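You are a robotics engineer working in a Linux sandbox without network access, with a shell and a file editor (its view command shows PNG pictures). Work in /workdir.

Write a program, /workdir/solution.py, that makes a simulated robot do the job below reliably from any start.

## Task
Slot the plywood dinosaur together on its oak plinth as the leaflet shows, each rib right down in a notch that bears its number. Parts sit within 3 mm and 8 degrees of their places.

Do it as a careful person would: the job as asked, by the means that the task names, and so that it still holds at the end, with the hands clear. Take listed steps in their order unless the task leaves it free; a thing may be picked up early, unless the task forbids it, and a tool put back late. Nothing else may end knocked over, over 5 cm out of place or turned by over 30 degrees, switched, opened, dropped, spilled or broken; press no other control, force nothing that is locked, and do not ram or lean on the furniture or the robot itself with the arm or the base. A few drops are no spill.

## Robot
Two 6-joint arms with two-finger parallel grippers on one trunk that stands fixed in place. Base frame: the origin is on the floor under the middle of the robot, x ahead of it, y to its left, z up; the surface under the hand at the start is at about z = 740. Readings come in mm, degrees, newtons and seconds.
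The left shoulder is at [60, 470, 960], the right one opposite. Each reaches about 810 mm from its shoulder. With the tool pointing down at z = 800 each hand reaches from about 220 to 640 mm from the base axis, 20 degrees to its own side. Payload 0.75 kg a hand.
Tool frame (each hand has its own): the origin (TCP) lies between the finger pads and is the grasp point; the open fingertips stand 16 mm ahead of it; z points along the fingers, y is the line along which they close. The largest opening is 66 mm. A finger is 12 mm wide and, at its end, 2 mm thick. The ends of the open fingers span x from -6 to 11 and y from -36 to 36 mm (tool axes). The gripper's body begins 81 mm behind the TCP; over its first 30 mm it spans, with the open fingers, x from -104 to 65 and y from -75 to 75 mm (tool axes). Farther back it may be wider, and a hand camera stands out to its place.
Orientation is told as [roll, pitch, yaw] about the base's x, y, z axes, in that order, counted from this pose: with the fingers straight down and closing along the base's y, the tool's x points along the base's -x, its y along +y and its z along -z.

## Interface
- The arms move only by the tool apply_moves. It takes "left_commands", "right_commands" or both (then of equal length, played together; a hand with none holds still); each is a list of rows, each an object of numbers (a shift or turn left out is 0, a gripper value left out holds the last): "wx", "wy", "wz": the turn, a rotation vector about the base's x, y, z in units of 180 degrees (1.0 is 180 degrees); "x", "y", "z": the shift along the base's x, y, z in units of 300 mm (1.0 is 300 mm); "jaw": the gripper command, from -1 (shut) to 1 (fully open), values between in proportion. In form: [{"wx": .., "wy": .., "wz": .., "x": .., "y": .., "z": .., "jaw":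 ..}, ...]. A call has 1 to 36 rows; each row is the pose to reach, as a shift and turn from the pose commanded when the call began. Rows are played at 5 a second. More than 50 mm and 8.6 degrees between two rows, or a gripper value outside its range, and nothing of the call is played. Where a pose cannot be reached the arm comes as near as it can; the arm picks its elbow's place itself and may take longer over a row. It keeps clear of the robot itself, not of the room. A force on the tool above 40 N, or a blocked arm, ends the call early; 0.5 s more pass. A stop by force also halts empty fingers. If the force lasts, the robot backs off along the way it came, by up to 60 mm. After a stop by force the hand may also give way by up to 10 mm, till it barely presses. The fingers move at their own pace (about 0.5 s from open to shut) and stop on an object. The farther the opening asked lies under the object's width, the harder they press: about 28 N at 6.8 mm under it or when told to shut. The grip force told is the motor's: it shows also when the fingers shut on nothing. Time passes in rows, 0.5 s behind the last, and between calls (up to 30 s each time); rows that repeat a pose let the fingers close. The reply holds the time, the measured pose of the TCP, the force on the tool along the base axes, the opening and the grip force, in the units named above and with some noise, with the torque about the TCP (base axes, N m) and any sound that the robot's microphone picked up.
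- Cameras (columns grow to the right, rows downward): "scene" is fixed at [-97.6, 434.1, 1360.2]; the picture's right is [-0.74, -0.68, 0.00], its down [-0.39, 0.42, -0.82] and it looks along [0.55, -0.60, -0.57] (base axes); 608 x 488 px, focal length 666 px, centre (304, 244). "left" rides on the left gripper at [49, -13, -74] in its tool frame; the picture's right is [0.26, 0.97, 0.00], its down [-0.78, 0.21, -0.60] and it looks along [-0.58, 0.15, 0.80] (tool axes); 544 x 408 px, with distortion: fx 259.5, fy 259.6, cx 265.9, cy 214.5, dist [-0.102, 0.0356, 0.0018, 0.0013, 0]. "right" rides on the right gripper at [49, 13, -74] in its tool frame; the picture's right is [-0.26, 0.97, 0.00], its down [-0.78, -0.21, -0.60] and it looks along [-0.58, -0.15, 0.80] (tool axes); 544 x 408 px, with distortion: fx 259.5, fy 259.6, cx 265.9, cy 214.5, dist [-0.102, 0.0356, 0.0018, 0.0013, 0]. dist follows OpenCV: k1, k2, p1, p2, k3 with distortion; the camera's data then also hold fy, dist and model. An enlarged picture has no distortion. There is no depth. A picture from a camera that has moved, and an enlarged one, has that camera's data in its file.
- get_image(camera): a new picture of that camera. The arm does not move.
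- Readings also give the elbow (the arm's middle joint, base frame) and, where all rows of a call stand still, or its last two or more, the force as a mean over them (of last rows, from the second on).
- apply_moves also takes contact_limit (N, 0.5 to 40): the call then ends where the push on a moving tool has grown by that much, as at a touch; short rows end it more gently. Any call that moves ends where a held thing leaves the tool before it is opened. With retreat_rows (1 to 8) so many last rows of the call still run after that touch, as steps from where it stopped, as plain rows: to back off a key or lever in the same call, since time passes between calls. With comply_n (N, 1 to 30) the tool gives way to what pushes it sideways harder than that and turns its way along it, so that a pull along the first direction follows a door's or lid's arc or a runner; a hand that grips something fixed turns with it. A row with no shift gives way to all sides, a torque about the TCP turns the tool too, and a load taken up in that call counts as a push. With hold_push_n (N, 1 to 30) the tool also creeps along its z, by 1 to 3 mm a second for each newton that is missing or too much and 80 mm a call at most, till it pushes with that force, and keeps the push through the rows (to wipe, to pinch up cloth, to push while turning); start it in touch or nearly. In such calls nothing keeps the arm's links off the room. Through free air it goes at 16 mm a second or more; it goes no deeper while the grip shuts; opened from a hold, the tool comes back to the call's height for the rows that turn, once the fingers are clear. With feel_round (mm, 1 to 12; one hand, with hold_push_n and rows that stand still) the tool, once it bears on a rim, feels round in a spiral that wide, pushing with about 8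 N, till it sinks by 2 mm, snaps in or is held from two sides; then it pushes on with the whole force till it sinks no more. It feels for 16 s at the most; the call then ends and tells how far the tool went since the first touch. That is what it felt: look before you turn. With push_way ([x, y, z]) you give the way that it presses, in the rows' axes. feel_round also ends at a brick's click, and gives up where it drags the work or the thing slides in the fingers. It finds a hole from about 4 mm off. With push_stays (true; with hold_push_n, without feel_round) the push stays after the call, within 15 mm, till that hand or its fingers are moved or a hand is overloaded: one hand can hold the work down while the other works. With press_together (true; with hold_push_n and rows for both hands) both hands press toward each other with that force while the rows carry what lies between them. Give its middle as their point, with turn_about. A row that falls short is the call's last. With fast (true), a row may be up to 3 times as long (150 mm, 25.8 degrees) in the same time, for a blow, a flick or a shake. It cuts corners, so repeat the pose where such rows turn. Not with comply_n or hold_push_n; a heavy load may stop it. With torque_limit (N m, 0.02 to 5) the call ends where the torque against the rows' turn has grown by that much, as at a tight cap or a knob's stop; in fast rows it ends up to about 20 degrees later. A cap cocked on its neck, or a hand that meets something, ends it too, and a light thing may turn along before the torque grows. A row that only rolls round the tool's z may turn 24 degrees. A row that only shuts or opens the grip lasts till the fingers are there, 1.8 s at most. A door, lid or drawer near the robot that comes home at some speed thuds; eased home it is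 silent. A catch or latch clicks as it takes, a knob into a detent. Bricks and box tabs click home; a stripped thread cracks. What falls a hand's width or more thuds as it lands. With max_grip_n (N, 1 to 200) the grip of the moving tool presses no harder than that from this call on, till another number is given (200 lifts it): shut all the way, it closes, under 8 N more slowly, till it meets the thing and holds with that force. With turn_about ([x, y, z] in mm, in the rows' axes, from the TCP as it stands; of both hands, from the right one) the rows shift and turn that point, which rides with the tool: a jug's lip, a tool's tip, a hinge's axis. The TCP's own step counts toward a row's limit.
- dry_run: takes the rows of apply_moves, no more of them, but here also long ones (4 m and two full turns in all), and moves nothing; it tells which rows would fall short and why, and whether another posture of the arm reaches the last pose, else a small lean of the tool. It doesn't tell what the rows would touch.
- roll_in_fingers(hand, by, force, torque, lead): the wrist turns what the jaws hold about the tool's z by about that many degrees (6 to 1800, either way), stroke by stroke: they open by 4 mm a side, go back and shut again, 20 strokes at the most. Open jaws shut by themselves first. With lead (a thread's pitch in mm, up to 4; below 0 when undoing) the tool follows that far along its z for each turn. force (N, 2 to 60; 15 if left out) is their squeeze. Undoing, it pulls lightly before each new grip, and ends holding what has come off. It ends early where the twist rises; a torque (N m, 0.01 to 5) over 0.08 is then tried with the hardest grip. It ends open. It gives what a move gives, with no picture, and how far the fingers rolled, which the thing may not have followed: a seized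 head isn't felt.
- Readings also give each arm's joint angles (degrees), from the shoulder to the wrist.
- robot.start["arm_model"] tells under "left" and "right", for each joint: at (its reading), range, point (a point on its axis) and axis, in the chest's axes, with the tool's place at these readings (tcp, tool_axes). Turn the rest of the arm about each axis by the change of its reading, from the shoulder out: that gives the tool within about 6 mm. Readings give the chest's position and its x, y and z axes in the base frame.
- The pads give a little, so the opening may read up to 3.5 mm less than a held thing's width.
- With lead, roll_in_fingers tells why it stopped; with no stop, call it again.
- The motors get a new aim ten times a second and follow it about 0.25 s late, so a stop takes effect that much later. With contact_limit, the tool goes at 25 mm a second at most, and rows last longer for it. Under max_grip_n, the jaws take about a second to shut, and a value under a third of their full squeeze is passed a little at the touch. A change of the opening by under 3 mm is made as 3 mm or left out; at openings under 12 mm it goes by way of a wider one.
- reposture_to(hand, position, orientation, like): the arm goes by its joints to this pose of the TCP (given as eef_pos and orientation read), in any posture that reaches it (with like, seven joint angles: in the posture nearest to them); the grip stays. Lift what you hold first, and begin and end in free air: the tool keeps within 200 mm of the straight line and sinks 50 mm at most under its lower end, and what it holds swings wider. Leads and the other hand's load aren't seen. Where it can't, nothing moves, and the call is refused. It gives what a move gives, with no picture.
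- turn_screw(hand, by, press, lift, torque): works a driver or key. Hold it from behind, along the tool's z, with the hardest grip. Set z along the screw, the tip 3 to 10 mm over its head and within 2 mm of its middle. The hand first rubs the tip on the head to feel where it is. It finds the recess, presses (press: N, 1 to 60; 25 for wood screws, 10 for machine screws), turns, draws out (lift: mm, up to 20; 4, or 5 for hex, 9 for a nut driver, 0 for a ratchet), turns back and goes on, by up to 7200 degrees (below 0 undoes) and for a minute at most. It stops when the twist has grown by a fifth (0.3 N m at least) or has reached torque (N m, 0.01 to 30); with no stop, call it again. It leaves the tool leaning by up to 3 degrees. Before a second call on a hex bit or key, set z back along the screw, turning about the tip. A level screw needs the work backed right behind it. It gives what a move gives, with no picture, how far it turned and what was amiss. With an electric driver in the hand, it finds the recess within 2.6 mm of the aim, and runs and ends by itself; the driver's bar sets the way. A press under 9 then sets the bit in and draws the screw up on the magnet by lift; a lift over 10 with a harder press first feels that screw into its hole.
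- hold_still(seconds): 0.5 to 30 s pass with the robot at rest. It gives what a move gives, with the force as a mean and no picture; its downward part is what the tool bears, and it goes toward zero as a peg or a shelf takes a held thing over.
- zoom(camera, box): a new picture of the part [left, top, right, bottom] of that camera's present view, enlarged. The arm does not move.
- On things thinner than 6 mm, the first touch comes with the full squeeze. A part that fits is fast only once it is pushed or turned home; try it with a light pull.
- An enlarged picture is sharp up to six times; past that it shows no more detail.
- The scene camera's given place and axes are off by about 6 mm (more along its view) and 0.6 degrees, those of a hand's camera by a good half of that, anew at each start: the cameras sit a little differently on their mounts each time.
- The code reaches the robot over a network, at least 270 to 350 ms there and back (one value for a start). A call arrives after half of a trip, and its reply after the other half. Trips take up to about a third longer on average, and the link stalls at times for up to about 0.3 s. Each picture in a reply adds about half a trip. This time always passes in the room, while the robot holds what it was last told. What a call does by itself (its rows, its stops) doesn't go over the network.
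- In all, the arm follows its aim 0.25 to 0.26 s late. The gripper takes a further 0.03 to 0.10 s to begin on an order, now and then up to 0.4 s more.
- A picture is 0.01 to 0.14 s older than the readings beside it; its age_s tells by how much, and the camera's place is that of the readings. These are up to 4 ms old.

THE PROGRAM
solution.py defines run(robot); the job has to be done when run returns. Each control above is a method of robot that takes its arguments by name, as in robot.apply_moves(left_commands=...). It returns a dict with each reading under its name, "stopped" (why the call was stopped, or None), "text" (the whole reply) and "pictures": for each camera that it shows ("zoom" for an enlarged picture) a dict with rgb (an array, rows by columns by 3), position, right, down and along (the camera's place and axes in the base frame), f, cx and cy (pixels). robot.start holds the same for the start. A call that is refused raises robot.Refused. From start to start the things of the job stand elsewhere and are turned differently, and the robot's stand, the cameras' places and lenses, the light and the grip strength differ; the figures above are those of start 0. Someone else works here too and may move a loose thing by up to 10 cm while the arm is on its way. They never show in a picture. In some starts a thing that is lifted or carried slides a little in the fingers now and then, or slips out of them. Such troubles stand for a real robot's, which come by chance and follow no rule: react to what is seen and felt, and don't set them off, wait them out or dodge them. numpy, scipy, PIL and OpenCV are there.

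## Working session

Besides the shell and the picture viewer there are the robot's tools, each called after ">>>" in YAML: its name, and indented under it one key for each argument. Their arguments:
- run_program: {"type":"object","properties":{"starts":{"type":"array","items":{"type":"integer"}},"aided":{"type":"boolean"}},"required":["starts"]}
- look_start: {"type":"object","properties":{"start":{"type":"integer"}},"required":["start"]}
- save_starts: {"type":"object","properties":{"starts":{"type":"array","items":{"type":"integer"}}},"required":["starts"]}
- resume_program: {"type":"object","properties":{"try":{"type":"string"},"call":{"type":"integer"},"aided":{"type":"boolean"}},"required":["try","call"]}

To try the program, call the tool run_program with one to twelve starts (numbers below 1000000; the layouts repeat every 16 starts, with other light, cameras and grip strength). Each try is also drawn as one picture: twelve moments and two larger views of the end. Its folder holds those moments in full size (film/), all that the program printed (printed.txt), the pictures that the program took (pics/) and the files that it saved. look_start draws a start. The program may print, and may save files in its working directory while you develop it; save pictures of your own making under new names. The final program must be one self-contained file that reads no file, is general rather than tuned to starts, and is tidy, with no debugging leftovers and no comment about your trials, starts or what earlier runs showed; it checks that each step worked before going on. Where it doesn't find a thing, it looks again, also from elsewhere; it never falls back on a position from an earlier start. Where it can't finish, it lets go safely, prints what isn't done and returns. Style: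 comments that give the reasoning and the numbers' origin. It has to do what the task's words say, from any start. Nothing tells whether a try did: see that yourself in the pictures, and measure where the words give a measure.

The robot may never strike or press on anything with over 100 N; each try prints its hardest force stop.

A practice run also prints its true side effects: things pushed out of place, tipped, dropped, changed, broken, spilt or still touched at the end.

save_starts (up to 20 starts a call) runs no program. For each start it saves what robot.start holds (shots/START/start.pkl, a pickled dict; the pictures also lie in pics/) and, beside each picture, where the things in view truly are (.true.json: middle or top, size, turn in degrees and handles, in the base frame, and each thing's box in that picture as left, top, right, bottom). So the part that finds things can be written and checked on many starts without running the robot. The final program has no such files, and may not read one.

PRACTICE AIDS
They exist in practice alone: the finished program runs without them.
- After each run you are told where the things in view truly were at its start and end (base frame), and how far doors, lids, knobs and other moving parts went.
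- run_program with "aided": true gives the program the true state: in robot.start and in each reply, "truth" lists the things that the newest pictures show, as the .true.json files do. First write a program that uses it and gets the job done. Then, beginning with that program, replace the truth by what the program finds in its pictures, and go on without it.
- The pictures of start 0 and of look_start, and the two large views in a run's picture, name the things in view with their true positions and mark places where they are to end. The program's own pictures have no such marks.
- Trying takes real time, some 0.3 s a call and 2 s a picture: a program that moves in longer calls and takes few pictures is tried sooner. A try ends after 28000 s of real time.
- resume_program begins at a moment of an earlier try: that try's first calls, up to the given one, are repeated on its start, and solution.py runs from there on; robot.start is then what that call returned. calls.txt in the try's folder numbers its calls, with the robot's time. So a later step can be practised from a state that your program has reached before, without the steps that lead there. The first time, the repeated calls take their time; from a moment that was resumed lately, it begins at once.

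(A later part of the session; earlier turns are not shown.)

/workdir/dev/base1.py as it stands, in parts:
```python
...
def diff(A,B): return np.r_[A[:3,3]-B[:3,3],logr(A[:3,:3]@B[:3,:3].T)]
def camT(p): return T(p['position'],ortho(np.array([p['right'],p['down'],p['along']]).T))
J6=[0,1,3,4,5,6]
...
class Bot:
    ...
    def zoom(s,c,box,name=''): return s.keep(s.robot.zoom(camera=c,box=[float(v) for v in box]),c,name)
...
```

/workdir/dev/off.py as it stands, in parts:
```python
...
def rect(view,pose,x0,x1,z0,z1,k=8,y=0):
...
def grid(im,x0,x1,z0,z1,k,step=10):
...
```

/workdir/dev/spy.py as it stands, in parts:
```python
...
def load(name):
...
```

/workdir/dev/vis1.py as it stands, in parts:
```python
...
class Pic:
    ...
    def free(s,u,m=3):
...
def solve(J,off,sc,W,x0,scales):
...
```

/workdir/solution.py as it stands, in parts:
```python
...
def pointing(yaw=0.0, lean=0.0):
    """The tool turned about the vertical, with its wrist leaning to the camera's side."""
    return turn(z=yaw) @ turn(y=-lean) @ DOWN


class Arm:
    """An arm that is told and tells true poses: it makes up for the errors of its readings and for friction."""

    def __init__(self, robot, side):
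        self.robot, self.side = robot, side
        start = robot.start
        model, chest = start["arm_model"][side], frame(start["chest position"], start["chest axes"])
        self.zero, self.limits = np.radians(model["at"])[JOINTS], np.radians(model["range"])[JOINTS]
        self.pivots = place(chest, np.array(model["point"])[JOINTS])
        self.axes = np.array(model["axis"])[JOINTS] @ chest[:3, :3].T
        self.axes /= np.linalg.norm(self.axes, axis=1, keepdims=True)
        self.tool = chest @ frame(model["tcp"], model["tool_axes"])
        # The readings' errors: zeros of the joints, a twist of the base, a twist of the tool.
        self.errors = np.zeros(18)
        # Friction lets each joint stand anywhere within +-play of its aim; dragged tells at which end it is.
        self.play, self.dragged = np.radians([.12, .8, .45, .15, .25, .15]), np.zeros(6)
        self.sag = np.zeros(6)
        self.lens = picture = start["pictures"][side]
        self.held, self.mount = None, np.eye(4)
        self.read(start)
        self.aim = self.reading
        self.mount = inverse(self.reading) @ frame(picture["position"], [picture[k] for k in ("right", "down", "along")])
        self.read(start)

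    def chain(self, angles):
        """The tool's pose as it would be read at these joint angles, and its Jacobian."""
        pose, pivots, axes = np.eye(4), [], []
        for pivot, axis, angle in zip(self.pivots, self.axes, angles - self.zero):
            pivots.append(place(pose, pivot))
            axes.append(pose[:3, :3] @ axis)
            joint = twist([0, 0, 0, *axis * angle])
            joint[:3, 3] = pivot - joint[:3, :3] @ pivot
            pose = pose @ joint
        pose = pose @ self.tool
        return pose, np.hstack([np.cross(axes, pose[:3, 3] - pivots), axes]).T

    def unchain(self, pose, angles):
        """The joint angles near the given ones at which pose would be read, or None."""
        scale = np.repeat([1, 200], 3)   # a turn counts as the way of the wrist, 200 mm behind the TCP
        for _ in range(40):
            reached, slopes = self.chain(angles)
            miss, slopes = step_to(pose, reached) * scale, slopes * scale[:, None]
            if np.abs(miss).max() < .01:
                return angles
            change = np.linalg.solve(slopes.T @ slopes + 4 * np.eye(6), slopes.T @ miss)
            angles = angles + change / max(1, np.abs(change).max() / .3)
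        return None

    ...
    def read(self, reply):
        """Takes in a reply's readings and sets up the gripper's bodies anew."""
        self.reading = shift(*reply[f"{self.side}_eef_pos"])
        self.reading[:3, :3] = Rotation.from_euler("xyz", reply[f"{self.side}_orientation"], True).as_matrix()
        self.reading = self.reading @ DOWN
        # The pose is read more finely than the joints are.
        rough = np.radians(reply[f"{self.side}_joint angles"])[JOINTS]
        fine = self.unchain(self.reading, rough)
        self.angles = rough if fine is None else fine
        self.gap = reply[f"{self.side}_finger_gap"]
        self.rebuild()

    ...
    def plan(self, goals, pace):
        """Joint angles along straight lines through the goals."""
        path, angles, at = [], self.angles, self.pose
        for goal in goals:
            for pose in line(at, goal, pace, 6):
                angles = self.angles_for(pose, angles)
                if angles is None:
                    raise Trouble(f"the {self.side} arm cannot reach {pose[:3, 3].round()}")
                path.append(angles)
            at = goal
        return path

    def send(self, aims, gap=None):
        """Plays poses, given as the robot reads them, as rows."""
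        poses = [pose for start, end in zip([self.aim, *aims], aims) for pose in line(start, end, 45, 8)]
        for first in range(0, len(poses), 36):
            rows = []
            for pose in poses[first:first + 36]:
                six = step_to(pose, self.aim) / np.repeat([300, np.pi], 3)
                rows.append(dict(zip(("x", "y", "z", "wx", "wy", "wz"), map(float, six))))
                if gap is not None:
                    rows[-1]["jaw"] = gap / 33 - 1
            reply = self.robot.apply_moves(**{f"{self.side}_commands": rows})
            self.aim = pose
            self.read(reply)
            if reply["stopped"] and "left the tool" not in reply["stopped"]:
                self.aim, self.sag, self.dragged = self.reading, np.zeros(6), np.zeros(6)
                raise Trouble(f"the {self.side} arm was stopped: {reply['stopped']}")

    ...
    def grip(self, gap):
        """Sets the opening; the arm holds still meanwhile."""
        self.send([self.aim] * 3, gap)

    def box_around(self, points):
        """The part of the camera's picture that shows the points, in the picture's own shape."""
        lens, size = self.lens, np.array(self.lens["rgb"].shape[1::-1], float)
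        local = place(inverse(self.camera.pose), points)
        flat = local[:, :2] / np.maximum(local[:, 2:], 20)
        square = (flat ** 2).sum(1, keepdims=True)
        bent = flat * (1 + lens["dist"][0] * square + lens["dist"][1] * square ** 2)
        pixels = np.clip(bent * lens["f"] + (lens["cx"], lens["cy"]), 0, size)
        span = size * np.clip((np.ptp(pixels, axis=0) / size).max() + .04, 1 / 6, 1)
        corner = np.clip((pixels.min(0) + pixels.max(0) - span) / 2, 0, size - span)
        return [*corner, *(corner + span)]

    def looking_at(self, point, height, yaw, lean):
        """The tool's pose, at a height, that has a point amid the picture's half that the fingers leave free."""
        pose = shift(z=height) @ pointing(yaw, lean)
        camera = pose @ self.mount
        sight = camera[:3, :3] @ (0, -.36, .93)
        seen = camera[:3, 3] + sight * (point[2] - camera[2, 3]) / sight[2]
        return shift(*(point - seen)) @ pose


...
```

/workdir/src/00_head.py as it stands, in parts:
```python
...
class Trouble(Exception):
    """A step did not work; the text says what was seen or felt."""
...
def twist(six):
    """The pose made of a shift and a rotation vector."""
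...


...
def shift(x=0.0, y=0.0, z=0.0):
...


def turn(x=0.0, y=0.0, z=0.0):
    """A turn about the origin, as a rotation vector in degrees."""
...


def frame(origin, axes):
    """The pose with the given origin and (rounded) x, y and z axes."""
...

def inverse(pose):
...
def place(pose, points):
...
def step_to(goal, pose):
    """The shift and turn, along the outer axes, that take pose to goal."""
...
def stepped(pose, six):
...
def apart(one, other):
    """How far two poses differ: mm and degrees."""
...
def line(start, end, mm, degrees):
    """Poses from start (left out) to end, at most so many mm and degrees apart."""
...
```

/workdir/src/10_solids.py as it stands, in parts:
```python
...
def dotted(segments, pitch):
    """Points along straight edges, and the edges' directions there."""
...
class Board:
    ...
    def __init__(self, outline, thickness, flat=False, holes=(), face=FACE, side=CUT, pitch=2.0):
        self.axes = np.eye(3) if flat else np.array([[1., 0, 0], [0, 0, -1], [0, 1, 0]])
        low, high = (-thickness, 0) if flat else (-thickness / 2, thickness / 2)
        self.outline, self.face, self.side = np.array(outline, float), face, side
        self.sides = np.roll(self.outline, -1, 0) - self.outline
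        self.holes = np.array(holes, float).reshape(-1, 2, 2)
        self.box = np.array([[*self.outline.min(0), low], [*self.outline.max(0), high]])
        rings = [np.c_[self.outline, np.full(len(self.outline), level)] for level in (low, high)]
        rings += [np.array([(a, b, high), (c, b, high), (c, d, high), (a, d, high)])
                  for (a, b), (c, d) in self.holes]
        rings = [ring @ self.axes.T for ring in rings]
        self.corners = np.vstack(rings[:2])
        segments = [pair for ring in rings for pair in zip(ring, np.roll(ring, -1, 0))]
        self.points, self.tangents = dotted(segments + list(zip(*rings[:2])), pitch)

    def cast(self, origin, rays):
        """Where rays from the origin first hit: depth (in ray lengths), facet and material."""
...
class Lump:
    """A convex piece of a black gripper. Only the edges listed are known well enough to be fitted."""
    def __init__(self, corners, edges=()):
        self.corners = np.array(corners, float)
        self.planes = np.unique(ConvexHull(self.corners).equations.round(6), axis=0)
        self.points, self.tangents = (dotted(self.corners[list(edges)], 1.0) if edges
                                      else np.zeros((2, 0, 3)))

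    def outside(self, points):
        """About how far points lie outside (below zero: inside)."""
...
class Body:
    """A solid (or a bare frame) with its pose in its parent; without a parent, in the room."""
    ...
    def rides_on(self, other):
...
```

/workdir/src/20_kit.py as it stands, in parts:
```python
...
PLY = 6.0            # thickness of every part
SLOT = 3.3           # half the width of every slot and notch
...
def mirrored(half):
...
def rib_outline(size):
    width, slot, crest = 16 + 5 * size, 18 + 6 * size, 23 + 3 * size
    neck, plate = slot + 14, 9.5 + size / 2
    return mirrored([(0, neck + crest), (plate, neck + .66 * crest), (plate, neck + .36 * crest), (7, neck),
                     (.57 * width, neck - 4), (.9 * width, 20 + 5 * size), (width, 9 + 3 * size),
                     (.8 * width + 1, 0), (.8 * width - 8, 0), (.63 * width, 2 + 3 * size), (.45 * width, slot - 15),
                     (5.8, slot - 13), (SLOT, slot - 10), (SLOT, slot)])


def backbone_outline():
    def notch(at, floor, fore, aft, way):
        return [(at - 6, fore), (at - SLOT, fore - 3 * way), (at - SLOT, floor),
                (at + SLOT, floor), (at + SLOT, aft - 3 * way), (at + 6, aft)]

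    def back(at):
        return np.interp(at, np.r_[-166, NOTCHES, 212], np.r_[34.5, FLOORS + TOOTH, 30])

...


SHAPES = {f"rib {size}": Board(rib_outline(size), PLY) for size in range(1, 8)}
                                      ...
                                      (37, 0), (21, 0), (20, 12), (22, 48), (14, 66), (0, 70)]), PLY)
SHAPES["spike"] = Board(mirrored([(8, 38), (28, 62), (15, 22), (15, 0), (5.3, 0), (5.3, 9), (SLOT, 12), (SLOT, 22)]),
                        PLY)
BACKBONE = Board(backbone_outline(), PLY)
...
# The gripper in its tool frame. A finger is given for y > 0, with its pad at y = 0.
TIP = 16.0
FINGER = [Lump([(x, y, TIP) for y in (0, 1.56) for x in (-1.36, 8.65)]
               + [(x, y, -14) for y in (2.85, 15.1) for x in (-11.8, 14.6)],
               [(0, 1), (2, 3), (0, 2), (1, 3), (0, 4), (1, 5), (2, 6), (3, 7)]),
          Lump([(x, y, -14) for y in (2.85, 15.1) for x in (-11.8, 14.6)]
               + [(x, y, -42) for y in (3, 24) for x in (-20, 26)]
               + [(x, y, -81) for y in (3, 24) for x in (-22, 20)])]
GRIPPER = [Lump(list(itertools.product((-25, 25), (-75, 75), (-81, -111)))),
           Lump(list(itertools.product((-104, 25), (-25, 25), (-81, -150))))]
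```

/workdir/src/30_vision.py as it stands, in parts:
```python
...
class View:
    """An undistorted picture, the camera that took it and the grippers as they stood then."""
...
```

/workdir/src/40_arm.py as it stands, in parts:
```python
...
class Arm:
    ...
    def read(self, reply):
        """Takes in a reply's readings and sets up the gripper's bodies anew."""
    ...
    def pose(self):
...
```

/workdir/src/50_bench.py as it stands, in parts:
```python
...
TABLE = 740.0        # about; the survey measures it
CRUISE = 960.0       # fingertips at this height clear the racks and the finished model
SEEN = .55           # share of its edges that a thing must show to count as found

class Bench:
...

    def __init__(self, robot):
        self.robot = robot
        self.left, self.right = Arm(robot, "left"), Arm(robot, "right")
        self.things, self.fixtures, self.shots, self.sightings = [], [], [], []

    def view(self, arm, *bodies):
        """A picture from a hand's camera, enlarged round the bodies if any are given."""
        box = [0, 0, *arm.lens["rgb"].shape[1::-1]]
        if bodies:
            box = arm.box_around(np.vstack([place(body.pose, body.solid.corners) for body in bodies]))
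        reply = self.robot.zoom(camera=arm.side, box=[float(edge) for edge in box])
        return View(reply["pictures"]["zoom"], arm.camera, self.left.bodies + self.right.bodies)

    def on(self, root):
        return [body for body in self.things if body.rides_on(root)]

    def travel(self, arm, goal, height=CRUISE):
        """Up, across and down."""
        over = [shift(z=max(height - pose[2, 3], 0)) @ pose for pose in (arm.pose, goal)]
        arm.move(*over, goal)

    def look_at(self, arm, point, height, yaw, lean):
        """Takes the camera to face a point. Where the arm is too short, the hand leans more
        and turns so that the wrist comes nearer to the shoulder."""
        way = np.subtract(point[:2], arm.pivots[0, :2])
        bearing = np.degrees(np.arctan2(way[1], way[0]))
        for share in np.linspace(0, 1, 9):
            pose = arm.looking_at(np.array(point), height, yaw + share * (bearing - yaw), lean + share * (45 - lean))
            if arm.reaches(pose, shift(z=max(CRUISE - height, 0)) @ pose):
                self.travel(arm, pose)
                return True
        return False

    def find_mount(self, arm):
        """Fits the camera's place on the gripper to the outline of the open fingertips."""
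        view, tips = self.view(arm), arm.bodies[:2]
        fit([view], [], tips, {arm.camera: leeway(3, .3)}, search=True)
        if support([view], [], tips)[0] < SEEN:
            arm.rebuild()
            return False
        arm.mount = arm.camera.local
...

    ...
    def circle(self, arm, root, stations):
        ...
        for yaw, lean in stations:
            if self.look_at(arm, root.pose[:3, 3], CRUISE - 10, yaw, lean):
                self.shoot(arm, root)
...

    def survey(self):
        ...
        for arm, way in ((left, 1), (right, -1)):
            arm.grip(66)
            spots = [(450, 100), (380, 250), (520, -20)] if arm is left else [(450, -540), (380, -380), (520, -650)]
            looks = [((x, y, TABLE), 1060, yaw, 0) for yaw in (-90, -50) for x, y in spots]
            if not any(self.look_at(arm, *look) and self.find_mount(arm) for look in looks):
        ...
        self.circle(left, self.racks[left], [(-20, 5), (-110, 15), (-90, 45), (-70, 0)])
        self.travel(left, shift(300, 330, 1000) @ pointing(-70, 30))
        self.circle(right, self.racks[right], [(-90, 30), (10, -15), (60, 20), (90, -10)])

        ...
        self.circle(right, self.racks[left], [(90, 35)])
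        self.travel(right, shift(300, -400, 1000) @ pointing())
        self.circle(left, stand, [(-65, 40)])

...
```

View /tmp/m.png

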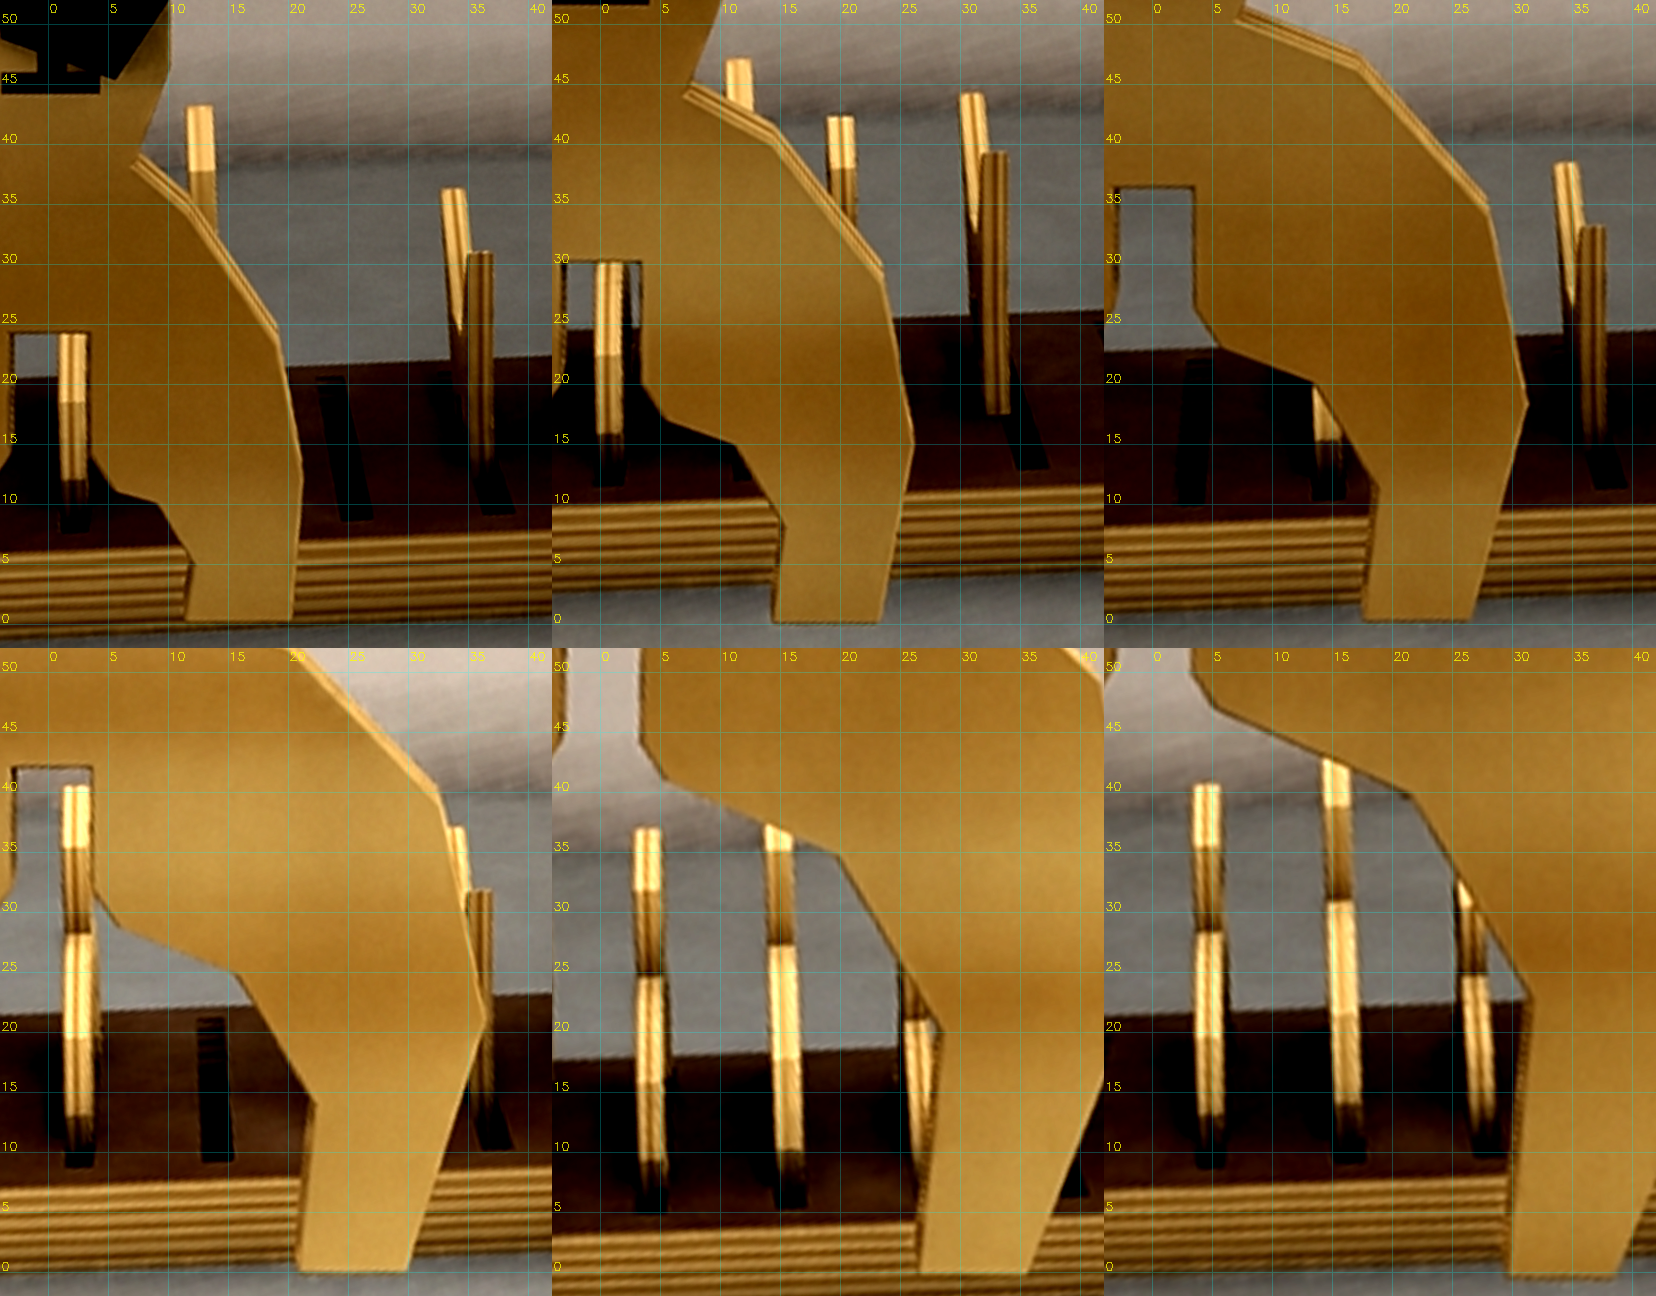

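```bash
cd /workdir; python3 - <<'EOF'
s=open('src/20_kit.py').read()
a=s.index("    return mirrored([(0, neck + crest)"); b=s.index("def backbone_outline")
s=s[:a]+'''    return mirrored([(0, neck + crest), (plate, neck + .66 * crest), (plate, neck + .36 * crest), (7, neck),
                     (.55 * width, neck - 4), (.9 * width, 19 + 5 * size), (width, 9 + 3 * size),
                     (.62 * width + 7.1, 0), (.62 * width - 1.4, 0), (.65 * width - 1.5, 2 + 3 * size),
                     (.43 * width, 5 + 5 * size), (5.4, slot - 13), (SLOT, slot - 10), (SLOT, slot)])


'''+s[b:]
s=s.replace("(28, 62), (15, 22), (15, 0), (5.3, 0), (5.3, 9)","(27.7, 62), (15, 22), (15, 0), (5.4, 0), (5.4, 9)")
open('src/20_kit.py','w').write(s)
EOF
cat > /tmp/a.py <<'EOF'
exec(open('/workdir/dev/off.py').read()); DRAW=False
o=load('/workdir/runs/010_start0/out.pkl')
ims=[]
for n,R in (('g0',np.eye(4)),('g1',turn(z=90)),('g2',turn(z=90))):
    v,H,gap=o[n]; print(gap,place(inverse(H@R),v.camera.pose[:3,3]))
    ims.append(grid(rect(v,H@R,-130,110,-240,30,2.4,0),-130,110,-240,30,2.4,20))
top=np.hstack(ims); ims=[]
for n,R in (('g0',np.eye(4)),('g1',turn(z=90)),('g2',turn(z=90))):
    v,H,gap=o[n]
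    ims.append(grid(np.uint8(np.clip(rect(v,H@R,-48,48,-90,20,6,0)*2.,0,255)),-48,48,-90,20,6,10))
cv2.imwrite('/tmp/m.png',np.vstack([top,np.hstack(ims)])[...,::-1])
EOF
python3 /tmp/a.py
```

```text
6.5 [ 10.97 301.14 -62.99]
6.5 [ 15.85 297.19 -65.99]
6.5 [  -8.22 -298.25  -77.76]
```

View /tmp/m.png

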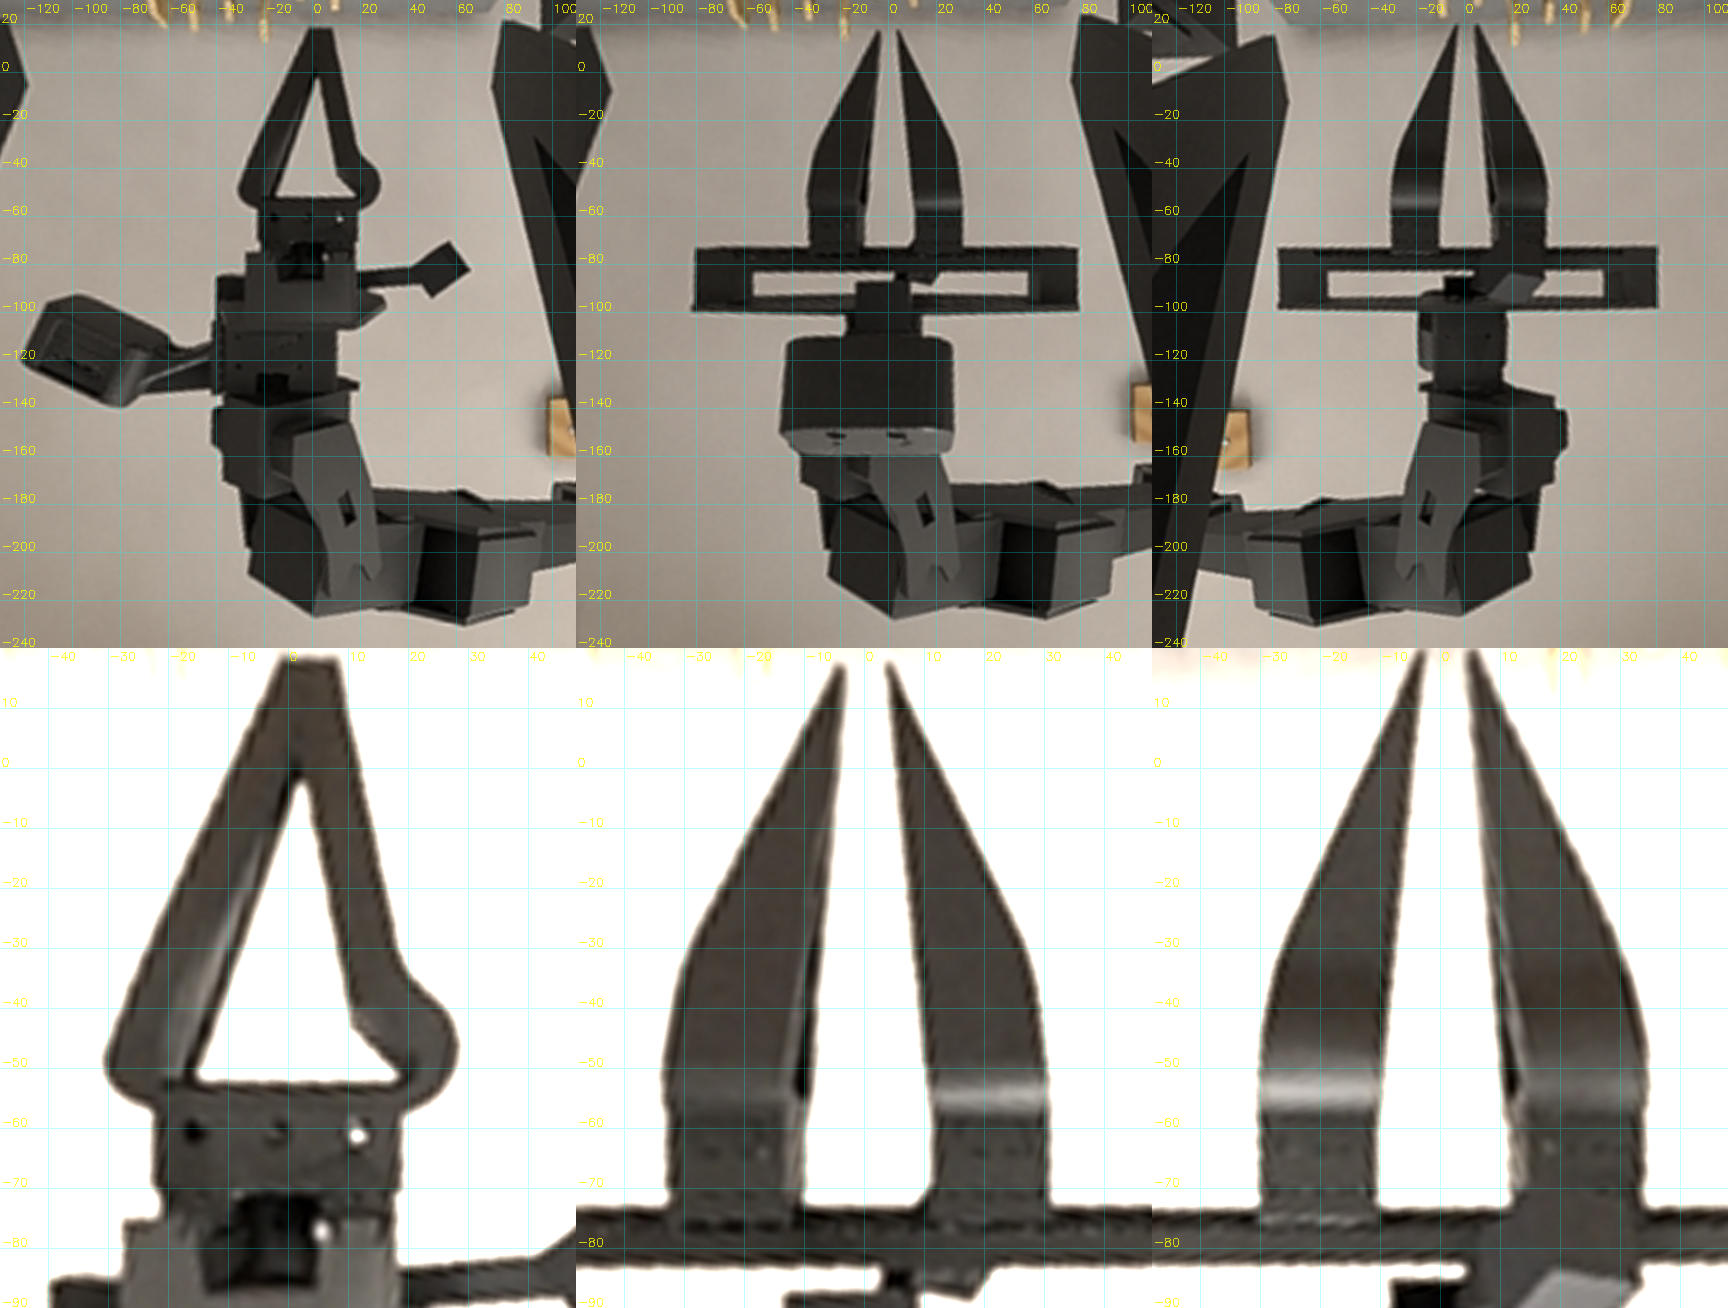

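```bash
cd /workdir; python3 - <<'EOF'
import json,glob,pickle,numpy as np
for s in range(16):
    T={}
    for f in glob.glob(f'shots/{s}/pics/*.true.json'):
        j=json.load(open(f)); j=j if isinstance(j,list) else j.get('things',j)
        for t in j: T.setdefault(t['name'],set()).add((tuple(t.get('middle',[])),t.get('turn_deg',t.get('turn'))))
    print(s,T['oak plinth'],sorted(T['leg frame']),T.get('dinosaur backbone'))
print(j[0]); st=pickle.load(open('shots/0/start.pkl','rb')); print(st['arm_model']['right'])
EOF
```

```text
0 {((), None)} [((), None)] {((), None)}
1 {((), None)} [((), None)] {((), None)}
2 {((), None)} [((), None)] {((), None)}
3 {((), None)} [((), None)] {((), None)}
4 {((), None)} [((), None)] {((), None)}
5 {((), None)} [((), None)] {((), None)}
6 {((), None)} [((), None)] {((), None)}
7 {((), None)} [((), None)] {((), None)}
8 {((), None)} [((), None)] {((), None)}
9 {((), None)} [((), None)] {((), None)}
10 {((), None)} [((), None)] {((), None)}
11 {((), None)} [((), None)] {((), None)}
12 {((), None)} [((), None)] {((), None)}
13 {((), None)} [((), None)] {((), None)}
14 {((), None)} [((), None)] {((), None)}
15 {((), None)} [((), None)] {((), None)}
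{'name': 'oak plinth', 'centre': [366.0, -133.0, 751.0], 'size': [320.0, 120.0, 22.0], 'yaw': -78.0, 'tilt': 0, 'foot_top_z': [740.0, 762.0], 'box': [-26, -4, 176, 118]}
{'at': [61.34, 22.42, 0.0, 61.03, 0.06, 97.28, 61.21], 'range': [[-175.0, 175.0], [-104.0, 70.0], [0.0, 0.0], [2.0, 178.0], [-175.0, 175.0], [-105.0, 126.0], [-175.0, 175.0]], 'point': [[60.0, -470.0, -48.1], [60.0, -470.0, 0.0], [60.0, -470.0, 0.0], [141.3, -321.3, 254.6], [236.6, -147.0, 277.4], [284.3, -59.8, 288.8], [283.5, -60.9, 184.1]], 'axis': [[0.0, 0.0, 1.0], [-0.8774, 0.4797, 0.0], [0.0, 0.0, 0.0], [-0.8774, 0.4797, 0.0], [0.4766, 0.8717, 0.1141], [-0.8775, 0.4796, 0.001], [-0.007, -0.0107, -0.9999]], 'slides': [False, False, False, False, False, False, False], 'tcp': [282.9, -61.9, 89.1], 'tool_axes': [[-1.0, -0.0014, 0.0062], [-0.0015, 0.9999, -0.0107], [-0.0062, -0.0107, -0.9999]]}
```

```bash
cd /workdir; python3 - <<'EOF'
import json,glob,pickle,numpy as np
for s in range(16):
    T={}
    for f in glob.glob(f'shots/{s}/pics/*.true.json'):
        j=json.load(open(f)); j=j if isinstance(j,list) else j.get('things',j)
        for t in j: T.setdefault(t['name'],set()).add((*map(int,t['centre'][:2]),int(t['yaw'])))
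    print(s,T['oak plinth'],sorted(T['leg frame']),T.get('dinosaur backbone'))
EOF
```

```text
0 {(410, -139, 90)} [(535, -495, 0), (535, 155, 0)] {(515, -179, -90)}
1 {(404, -183, -88)} [(535, -545, 0), (535, 105, 0)] {(515, -229, -90)}
2 {(381, -328, 108)} [(585, -645, 0), (585, 5, 0)] {(565, -329, -90)}
3 {(353, -146, 71)} [(535, -495, 0), (535, 155, 0)] {(515, -179, -90)}
4 {(398, -185, 80)} [(535, -595, 0), (535, 55, 0)] {(515, -279, -90)}
5 {(378, -140, -109)} [(535, -445, 0), (535, 205, 0)] {(515, -129, -90)}
6 {(371, -173, 101)} [(535, -495, 0), (535, 155, 0)] {(515, -179, -90)}
7 {(359, -318, -108)} [(585, -645, 0), (585, 5, 0)] {(565, -329, -90)}
8 {(429, -284, -71)} [(635, -595, 0), (635, 55, 0)] {(615, -279, -90)}
9 {(464, -330, 76)} [(635, -595, 0), (635, 55, 0)] {(615, -279, -90)}
10 {(395, -280, -71)} [(585, -645, 0), (585, 5, 0)] {(565, -329, -90)}
11 {(383, -271, 66)} [(585, -645, 0), (585, 5, 0)] {(565, -329, -90)}
12 {(380, -114, -70)} [(535, -495, 0), (535, 155, 0)] {(515, -179, -90)}
13 {(428, -310, -99)} [(635, -595, 0), (635, 55, 0)] {(615, -279, -90)}
14 {(380, -139, -77)} [(535, -495, 0), (535, 155, 0)] {(515, -179, -90)}
15 {(366, -133, -78)} [(585, -545, 0), (585, 105, 0)] {(565, -229, -90)}
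```

```bash
cd /workdir; python3 - <<'EOF'
s=open('src/20_kit.py').read()
a=s.index("TIP = 16.0")
s=s[:a]+'''TIP = 16.0
PAD = shift(3.6, 0, TIP)   # midway between the fingers' ends


def sections(*levels):
    """The corners of oblong cross sections, each given as z, its range of x and its range of y."""
    return [(x, y, z) for z, across, thick in levels for y in thick for x in across]


FINGER = [Lump(sections((TIP, (-1.36, 8.65), (0, 1.56)), (-14, (-11.8, 14.6), (2.85, 15.1))),
               [(0, 1), (2, 3), (0, 2), (1, 3), (0, 4), (1, 5), (2, 6), (3, 7)]),
          Lump(sections((-14, (-11.8, 14.6), (2.85, 15.1)), (-33, (-20, 18.5), (4.5, 23.5)))),
          Lump(sections((-33, (-20, 18.5), (4.5, 23.5)), (-50, (-29, 27), (6.5, 26)), (-75, (-22, 18), (7, 26))))]
GRIPPER = [Lump(sections((near, across, (-half, half)), (far, across, (-half, half))))
           for near, far, across, half in ((-75, -102, (-26, 18), 75),      # rail
                                           (-75, -96, (18, 65), 25),        # camera
                                           (-95, -142, (-120, -26), 25),    # housing opposite the camera
                                           (-102, -230, (-42, 25), 38))]    # wrist


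'''
open('src/20_kit.py','w').write(s)

s=open('src/10_solids.py').read()
s=s.replace('''        self.points, self.tangents = dotted(segments + list(zip(*rings[:2])), pitch)
''','''        self.points, self.tangents = dotted(segments + list(zip(*rings[:2])), pitch)
        self.skin = np.vstack([self.corners, self.points])
''')
s=s.replace('''                                      else np.zeros((2, 0, 3)))
''','''                                      else np.zeros((2, 0, 3)))
        self.skin = np.vstack([self.corners, dotted(itertools.combinations(self.corners, 2), 15)[0]])
''')
s=s.rstrip('\n')+'''


def corners_of(bodies):
    return np.vstack([place(body.pose, body.solid.corners) for body in bodies])


def clearance(lumps, others):
    """About how far the pieces of a gripper stay from other bodies (below zero: they collide)."""
    if not others:
        return np.inf
    points = np.vstack([place(body.pose, body.solid.skin) for body in others])
    return min(body.solid.outside(place(inverse(body.pose), points)).min() for body in lumps)


'''
open('src/10_solids.py','w').write(s)
EOF
cat > src/40_arm.py <<'EOF'
# ---------------------------------------------------------------- the arms

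DOWN = turn(y=180)   # fingers straight down, closing along y, the camera on the side of -x
JOINTS = [0, 1, 3, 4, 5, 6]   # the third of the seven readings is a dummy
HAND = 216.0         # from the wrist's centre to the fingertips
# Upper arm and forearm add up to 606 mm. This much leaves the elbow bent by 22 degrees; nearer to
# straight, making up for sag and friction would ask for poses out of reach.
REACH = 595.0


class Dropped(Trouble):
    """The fingers have lost their part."""


def pointing(yaw=0.0, lean=0.0):
    """The tool turned about the vertical, with its wrist leaning to the camera's side."""
    return turn(z=yaw) @ turn(y=-lean) @ DOWN


def gripper_bodies(hand, gap):
    fingers = [Body(lump, shift(y=way * gap / 2) @ np.diag([1, way, 1, 1]), hand)
               for lump in FINGER for way in (1, -1)]
    return fingers + [Body(lump, np.eye(4), hand) for lump in GRIPPER]


def gripper_at(pose, gap):
    return gripper_bodies(Body(None, pose), gap)


def camera_pose(picture):
    return frame(picture["position"], [picture[axis] for axis in ("right", "down", "along")])


class Arm:
    """An arm that is told and tells true poses: it makes up for the errors of its readings and for friction."""

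    def __init__(self, robot, side):
        self.robot, self.side, self.partner = robot, side, None
        self.way = 1 if side == "left" else -1
        start = robot.start
        model, chest = start["arm_model"][side], frame(start["chest position"], start["chest axes"])
        self.zero, self.limits = np.radians(model["at"])[JOINTS], np.radians(model["range"])[JOINTS]
        self.pivots = place(chest, np.array(model["point"])[JOINTS])
        self.axes = np.array(model["axis"])[JOINTS] @ chest[:3, :3].T
        self.axes /= np.linalg.norm(self.axes, axis=1, keepdims=True)
        self.tool = chest @ frame(model["tcp"], model["tool_axes"])
        # The readings' errors: zeros of the joints, a twist of the base, a twist of the tool.
        self.errors = np.zeros(18)
        # Friction stops each joint short of its aim by its play; the sag is what the tool misses beyond that.
        self.play, self.sag = np.zeros(6), np.zeros(6)
        self.lens = start["pictures"][side]
        self.held, self.mount = None, np.eye(4)
        self.read(start)
        self.aim = self.reading
        self.mount = self.told_mount = inverse(self.reading) @ camera_pose(self.lens)
        self.rebuild()

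    def chain(self, angles):
        """The tool's pose as it would be read at these joint angles, and its Jacobian."""
        pose, pivots, axes = np.eye(4), [], []
        for pivot, axis, angle in zip(self.pivots, self.axes, angles - self.zero):
            pivots.append(place(pose, pivot))
            axes.append(pose[:3, :3] @ axis)
            joint = twist([0, 0, 0, *axis * angle])
            joint[:3, 3] = pivot - joint[:3, :3] @ pivot
            pose = pose @ joint
        pose = pose @ self.tool
        return pose, np.hstack([np.cross(axes, pose[:3, 3] - pivots), axes]).T

    def unchain(self, pose, angles):
        """The joint angles near the given ones at which pose would be read, or None."""
        scale = np.repeat([1, 200], 3)   # a turn counts as the way of the wrist, 200 mm behind the TCP
        for _ in range(40):
            reached, slopes = self.chain(angles)
            miss, slopes = step_to(pose, reached) * scale, slopes * scale[:, None]
            if np.abs(miss).max() < .01:
                return angles
            change = np.linalg.solve(slopes.T @ slopes + 4 * np.eye(6), slopes.T @ miss)
            angles = angles + change / max(1, np.abs(change).max() / .3)
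        return None

    def true_pose(self, angles):
        return twist(self.errors[6:12]) @ self.chain(angles + self.errors[:6])[0] @ twist(self.errors[12:])

    def eased(self, pose):
        """The pose, leaned about the fingertips by as little as brings the wrist within reach."""
        tip = place(pose, (0, 0, TIP))
        way = tip - place(twist(self.errors[6:12]), self.pivots[1])
        far = np.linalg.norm(way)
        allowed = np.arccos(np.clip((far ** 2 + HAND ** 2 - REACH ** 2) / (2 * far * HAND), -1, 1))
        axis = np.cross(pose[:3, 2], way / far)
        excess = max(np.arccos(pose[:3, 2] @ way / far) - allowed, 0)
        return shift(*tip) @ twist([0, 0, 0, *axis * excess / np.linalg.norm(axis)]) @ shift(*-tip) @ pose

    def angles_for(self, pose, near=None):
        """Joint readings for a true pose (eased), or None."""
        if near is None:
            # A plain elbow-up posture that faces the pose.
            way = pose[:2, 3] - self.pivots[0, :2]
            bearing, yaw = np.arctan2(way[1], way[0]), np.arctan2(-pose[0, 1], pose[1, 1])
            near = np.array([bearing, .4, 1.3, 0, 1.2, (bearing - yaw + np.pi) % (2 * np.pi) - np.pi])
        bare = inverse(twist(self.errors[6:12])) @ self.eased(pose) @ inverse(twist(self.errors[12:]))
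        angles = self.unchain(bare, near + self.errors[:6])
        if angles is None:
            return None
        angles = angles - self.errors[:6]
        return angles if ((angles > self.limits[:, 0] + .05) & (angles < self.limits[:, 1] - .05)).all() else None

    def reaches(self, pose, ease=.01):
        """Whether the arm gets there, eased by so many degrees at most. A wrist that is bent by
        under 15 degrees does not count: small moves would swing it round."""
        if apart(self.eased(pose), pose)[1] > ease:
            return False
        angles = self.angles_for(pose)
        return angles is not None and angles[4] > np.radians(15)

    def read(self, reply):
        reading = shift(*reply[f"{self.side}_eef_pos"])
        reading[:3, :3] = Rotation.from_euler("xyz", reply[f"{self.side}_orientation"], True).as_matrix()
        self.angles = np.radians(reply[f"{self.side}_joint angles"])[JOINTS]
        self.gap = reply[f"{self.side}_finger_gap"]
        self.note(reading @ DOWN)

    def note(self, reading):
        """Takes in the tool's pose, which is read more finely than the joints are."""
        fine = self.unchain(reading, self.angles)
        self.reading, self.angles = reading, self.angles if fine is None else fine
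        self.rebuild()

    def rebuild(self):
        """Sets up the gripper's bodies anew, so that earlier views keep theirs."""
        self.hand = Body(None, self.true_pose(self.angles))
        self.camera = Body(None, self.mount, self.hand)
        self.bodies = gripper_bodies(self.hand, self.gap)
        if self.held:
            self.held.parent = self.hand

    @property
    def pose(self):
        return self.hand.pose

    def plan(self, goals, pace):
        """Joint angles along straight lines through the goals."""
        path, angles, at = [], self.angles, self.pose
        for goal in goals:
            for pose in line(at, goal, pace, 7):
                angles = self.angles_for(pose, angles)
                if angles is None:
                    raise Trouble(f"the {self.side} arm cannot reach {pose[:3, 3].round()}")
                path.append(angles)
            at = goal
        return path

    def send(self, aims, gap=None):
        """Plays poses, given as the robot reads them, as rows."""
        poses = [pose for start, end in zip([self.aim, *aims], aims) for pose in line(start, end, 48, 8.4)]
        for first in range(0, len(poses), 36):
            rows = []
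            for pose in poses[first:first + 36]:
                six = step_to(pose, self.aim) / np.repeat([300, np.pi], 3)
                rows.append(dict(zip(("x", "y", "z", "wx", "wy", "wz"), map(float, six))))
                if gap is not None:
                    rows[-1]["jaw"] = gap / 33 - 1
            reply = self.robot.apply_moves(**{f"{self.side}_commands": rows})
            self.aim = pose
            self.read(reply)
            self.partner.read(reply)
            if reply["stopped"]:
                self.aim, self.sag = self.reading, np.zeros(6)
            if self.held and self.gap < PLY / 2:
                raise Dropped(f"the {self.side} hand has lost the {self.held.name}")
            if reply["stopped"]:
                raise Trouble(f"the {self.side} arm was stopped: {reply['stopped']}")

    def move(self, *goals, pace=40, gap=None, touching=False):
        """Goes through true poses, pace mm a row. The aim of each turning joint leads by its play, so that
        all start together. At the end the lead is taken back, as a joint that is left pulling creeps on.
        Unless something may be touched, what is left of the way corrects the sag."""
        path = self.plan(goals, pace)
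        dragged, aims = np.zeros(6), []
        for last, angles in zip([self.angles, *path], path):
            dragged = np.clip(dragged + (angles - last) / np.radians(.06), -1, 1)
            for point in ([angles] if aims else [last, angles]):
                aims.append(stepped(self.chain(point + self.play * dragged)[0], self.sag))
        self.send(aims + aims[-1:] * 2 + [stepped(self.chain(path[-1])[0], self.sag)], gap)
        if not touching:
            self.sag = step_to(aims[-1], self.chain(self.angles + self.play * dragged)[0])

    def find_play(self):
        """Turns all joints forth and back in free air, and sees how far they lag. A fifth is left out,
        since a joint that falls short is put right by the next step while one that overshoots must turn back."""
        start, lags = self.angles, []
        for way in (-1, 1, -1):
            angles = start + way * np.radians([1, 2, -2, 1.5, 1.5, 1.5])
            aims = line(self.aim, self.chain(angles)[0], 8, 2)
            self.send(aims + aims[-1:] * 2)
            lags.append(angles - self.angles)
        self.play = .8 * np.abs(lags[2] - lags[1]) / 2

    def grip(self, gap):
        """Sets the opening; the arm holds still meanwhile."""
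        self.send([self.aim] * 3, gap)

    def box_around(self, points):
        """The part of the camera's picture that shows the points, in the picture's own shape."""
        lens, size = self.lens, np.array(self.lens["rgb"].shape[1::-1], float)
        local = place(inverse(self.camera.pose), points)
        flat = np.clip(local[:, :2] / np.maximum(local[:, 2:], 20), -1.3, 1.3)
        square = (flat ** 2).sum(1, keepdims=True)
        bent = flat * (1 + lens["dist"][0] * square + lens["dist"][1] * square ** 2)
        pixels = np.clip(bent * lens["f"] + (lens["cx"], lens["cy"]), 0, size)
        span = size * np.clip((np.ptp(pixels, axis=0) / size).max() + .08, 1 / 6, 1)
        corner = np.clip((pixels.min(0) + pixels.max(0) - span) / 2, 0, size - span)
        return [*corner, *(corner + span)]

    def looking_at(self, point, height, yaw, lean):
        """The tool's pose, at a height, that has a point amid the picture's half that the fingers leave free."""
        pose = shift(z=height) @ pointing(yaw, lean)
        camera = pose @ self.mount
        sight = camera[:3, :3] @ (0, -.36, .93)
        seen = camera[:3, 3] + sight * (point[2] - camera[2, 3]) / sight[2]
        return shift(*(point - seen)) @ pose


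EOF
python3 - <<'EOF'
s=open('/workdir/src/50_bench.py').read()
a=s.index("    def __init__(self, robot):"); b=s.index("    def find_mount")
s=s[:a]+'''    def __init__(self, robot):
        self.robot = robot
        self.left, self.right = Arm(robot, "left"), Arm(robot, "right")
        self.left.partner, self.right.partner = self.right, self.left
        self.table = TABLE
        self.things, self.fixtures, self.shots, self.sightings = [], [], [], []

    def view(self, arm, points=None):
        """A picture from a hand's camera, enlarged round the points if any are given."""
        box = [0, 0, *arm.lens["rgb"].shape[1::-1]] if points is None else arm.box_around(points)
        picture = self.robot.zoom(camera=arm.side, box=[float(edge) for edge in box])["pictures"]["zoom"]
        arm.note(camera_pose(picture) @ inverse(arm.told_mount))
        return View(picture, arm.camera, self.left.bodies + self.right.bodies)

    def on(self, root):
        return [body for body in self.things if body.rides_on(root)]

    def loaded(self, arm, pose):
        """The gripper, and what it holds, as they would be at a pose."""
        hand = Body(None, arm.eased(pose))
        return gripper_bodies(hand, arm.gap) + ([Body(arm.held.solid, arm.held.local, hand)] if arm.held else [])

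    def travel(self, arm, goal, gap=None, room=40):
        """Up, across and down, 15 mm over all that is near the way. If the other hand
        is nearer to the way than room, it goes aside first."""
        start, angles = arm.pose, arm.angles_for(goal)
        if angles is None:
            raise Trouble(f"the {arm.side} arm cannot reach {goal[:3, 3].round()}")
        # Halfway, the hand is turned as it is halfway in the joints, so it never winds past their limits.
        half = arm.true_pose((arm.angles + angles) / 2)
        half[:3, 3] = (start[:3, 3] + goal[:3, 3]) / 2
        loads = [corners_of(self.loaded(arm, pose)) for pose in line(start, half, 40, 20) + line(half, goal, 40, 20)]
        loads.append(corners_of(self.loaded(arm, start)))
        hang = max(load[0, 2] - load[:, 2].min() for load in loads) + TIP
        plan = np.vstack([load[load[:, 2] < load[:, 2].min() + 100, :2] for load in loads])
        tops = [self.table]
        for body in self.things:
            corners = corners_of([body])
            near = ((plan > corners[:, :2].min(0) - 40) & (plan < corners[:, :2].max(0) + 40)).all(1)
            if body is not arm.held and near.any():
                tops.append(corners[:, 2].max())
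        way = [shift(z=max(max(tops) + 15 + hang - pose[2, 3], 0)) @ pose for pose in (start, half, goal)] + [goal]
        other = arm.partner
        for first, last in zip([start, *way], way):
            if any(clearance(other.bodies, self.loaded(arm, pose)) < room for pose in line(first, last, 50, 20)):
                self.stand_by(other, room=-np.inf)
                break
        arm.move(*way, gap=gap)

    def stand_by(self, arm, room=40):
        """Takes a hand to its own side, clear of the model and of the other hand."""
        self.travel(arm, shift(330, 300 * arm.way, 1000) @ pointing(-60 * arm.way, 30), room=room)

    def look_at(self, arm, point, height, yaw, lean):
        """Takes the camera to face a point. Where the arm is too short, the hand leans more
        and turns so that the wrist comes nearer to the shoulder."""
        way = np.subtract(point[:2], arm.pivots[0, :2])
        bearing = np.degrees(np.arctan2(way[1], way[0]))
        for share in np.linspace(0, 1, 9):
            pose = arm.looking_at(np.array(point), height, yaw + share * (bearing - yaw), lean + share * (45 - lean))
            if arm.reaches(pose):
                self.travel(arm, pose)
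                return True
        return False

'''+s[b:]
s=s.replace("            arm.grip(66)\n","            arm.grip(66)\n            arm.find_play()\n")
s=s.replace("        self.travel(left, shift(300, 330, 1000) @ pointing(-70, 30))\n","        self.stand_by(left)\n")
s=s.replace("        self.travel(right, shift(300, -400, 1000) @ pointing())\n","        self.stand_by(right)\n")
s=s.replace("CRUISE = 960.0       # fingertips at this height clear the racks and the finished model\n","CLOSE = 950.0        # the hand's height for close views: 70 mm over the tallest part in a rack\n").replace("CRUISE - 10","CLOSE")
open('/workdir/src/50_bench.py','w').write(s)
EOF
cat > /tmp/a.py <<'EOF'
exec(open('/workdir/dev/off.py').read())
for n,s in [*SHAPES.items(),('bb',BACKBONE)]:
    m=cv2.moments(np.float32(s.outline)); print(n,m['m00'],m['m10']/m['m00'],m['m01']/m['m00'])
EOF
python3 /tmp/a.py
```

```text
rib 1 1423.1800076961517 -2.1301936434712875e-16 28.15980315886107
rib 2 1846.449982881546 9.85127905120487e-16 32.16754650580381
rib 3 2310.7200124263763 -0.0 36.32087539154366
rib 4 2815.9900410175323 -0.0 40.55059869701705
rib 5 3362.2600886821747 -0.0 44.82184253316851
rib 6 3949.5299532413483 -3.0703896836348437e-15 49.11571391948749
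rib 7 4577.800140142441 -0.0 53.42146170757042
leg frame 4521.300000429153 2.221117229806224e-16 55.908263850243124
spike 1321.9000113010406 -0.0 27.09824257814346
bb 14001.878734129888 -4.059413744462441 36.13605676921795
```

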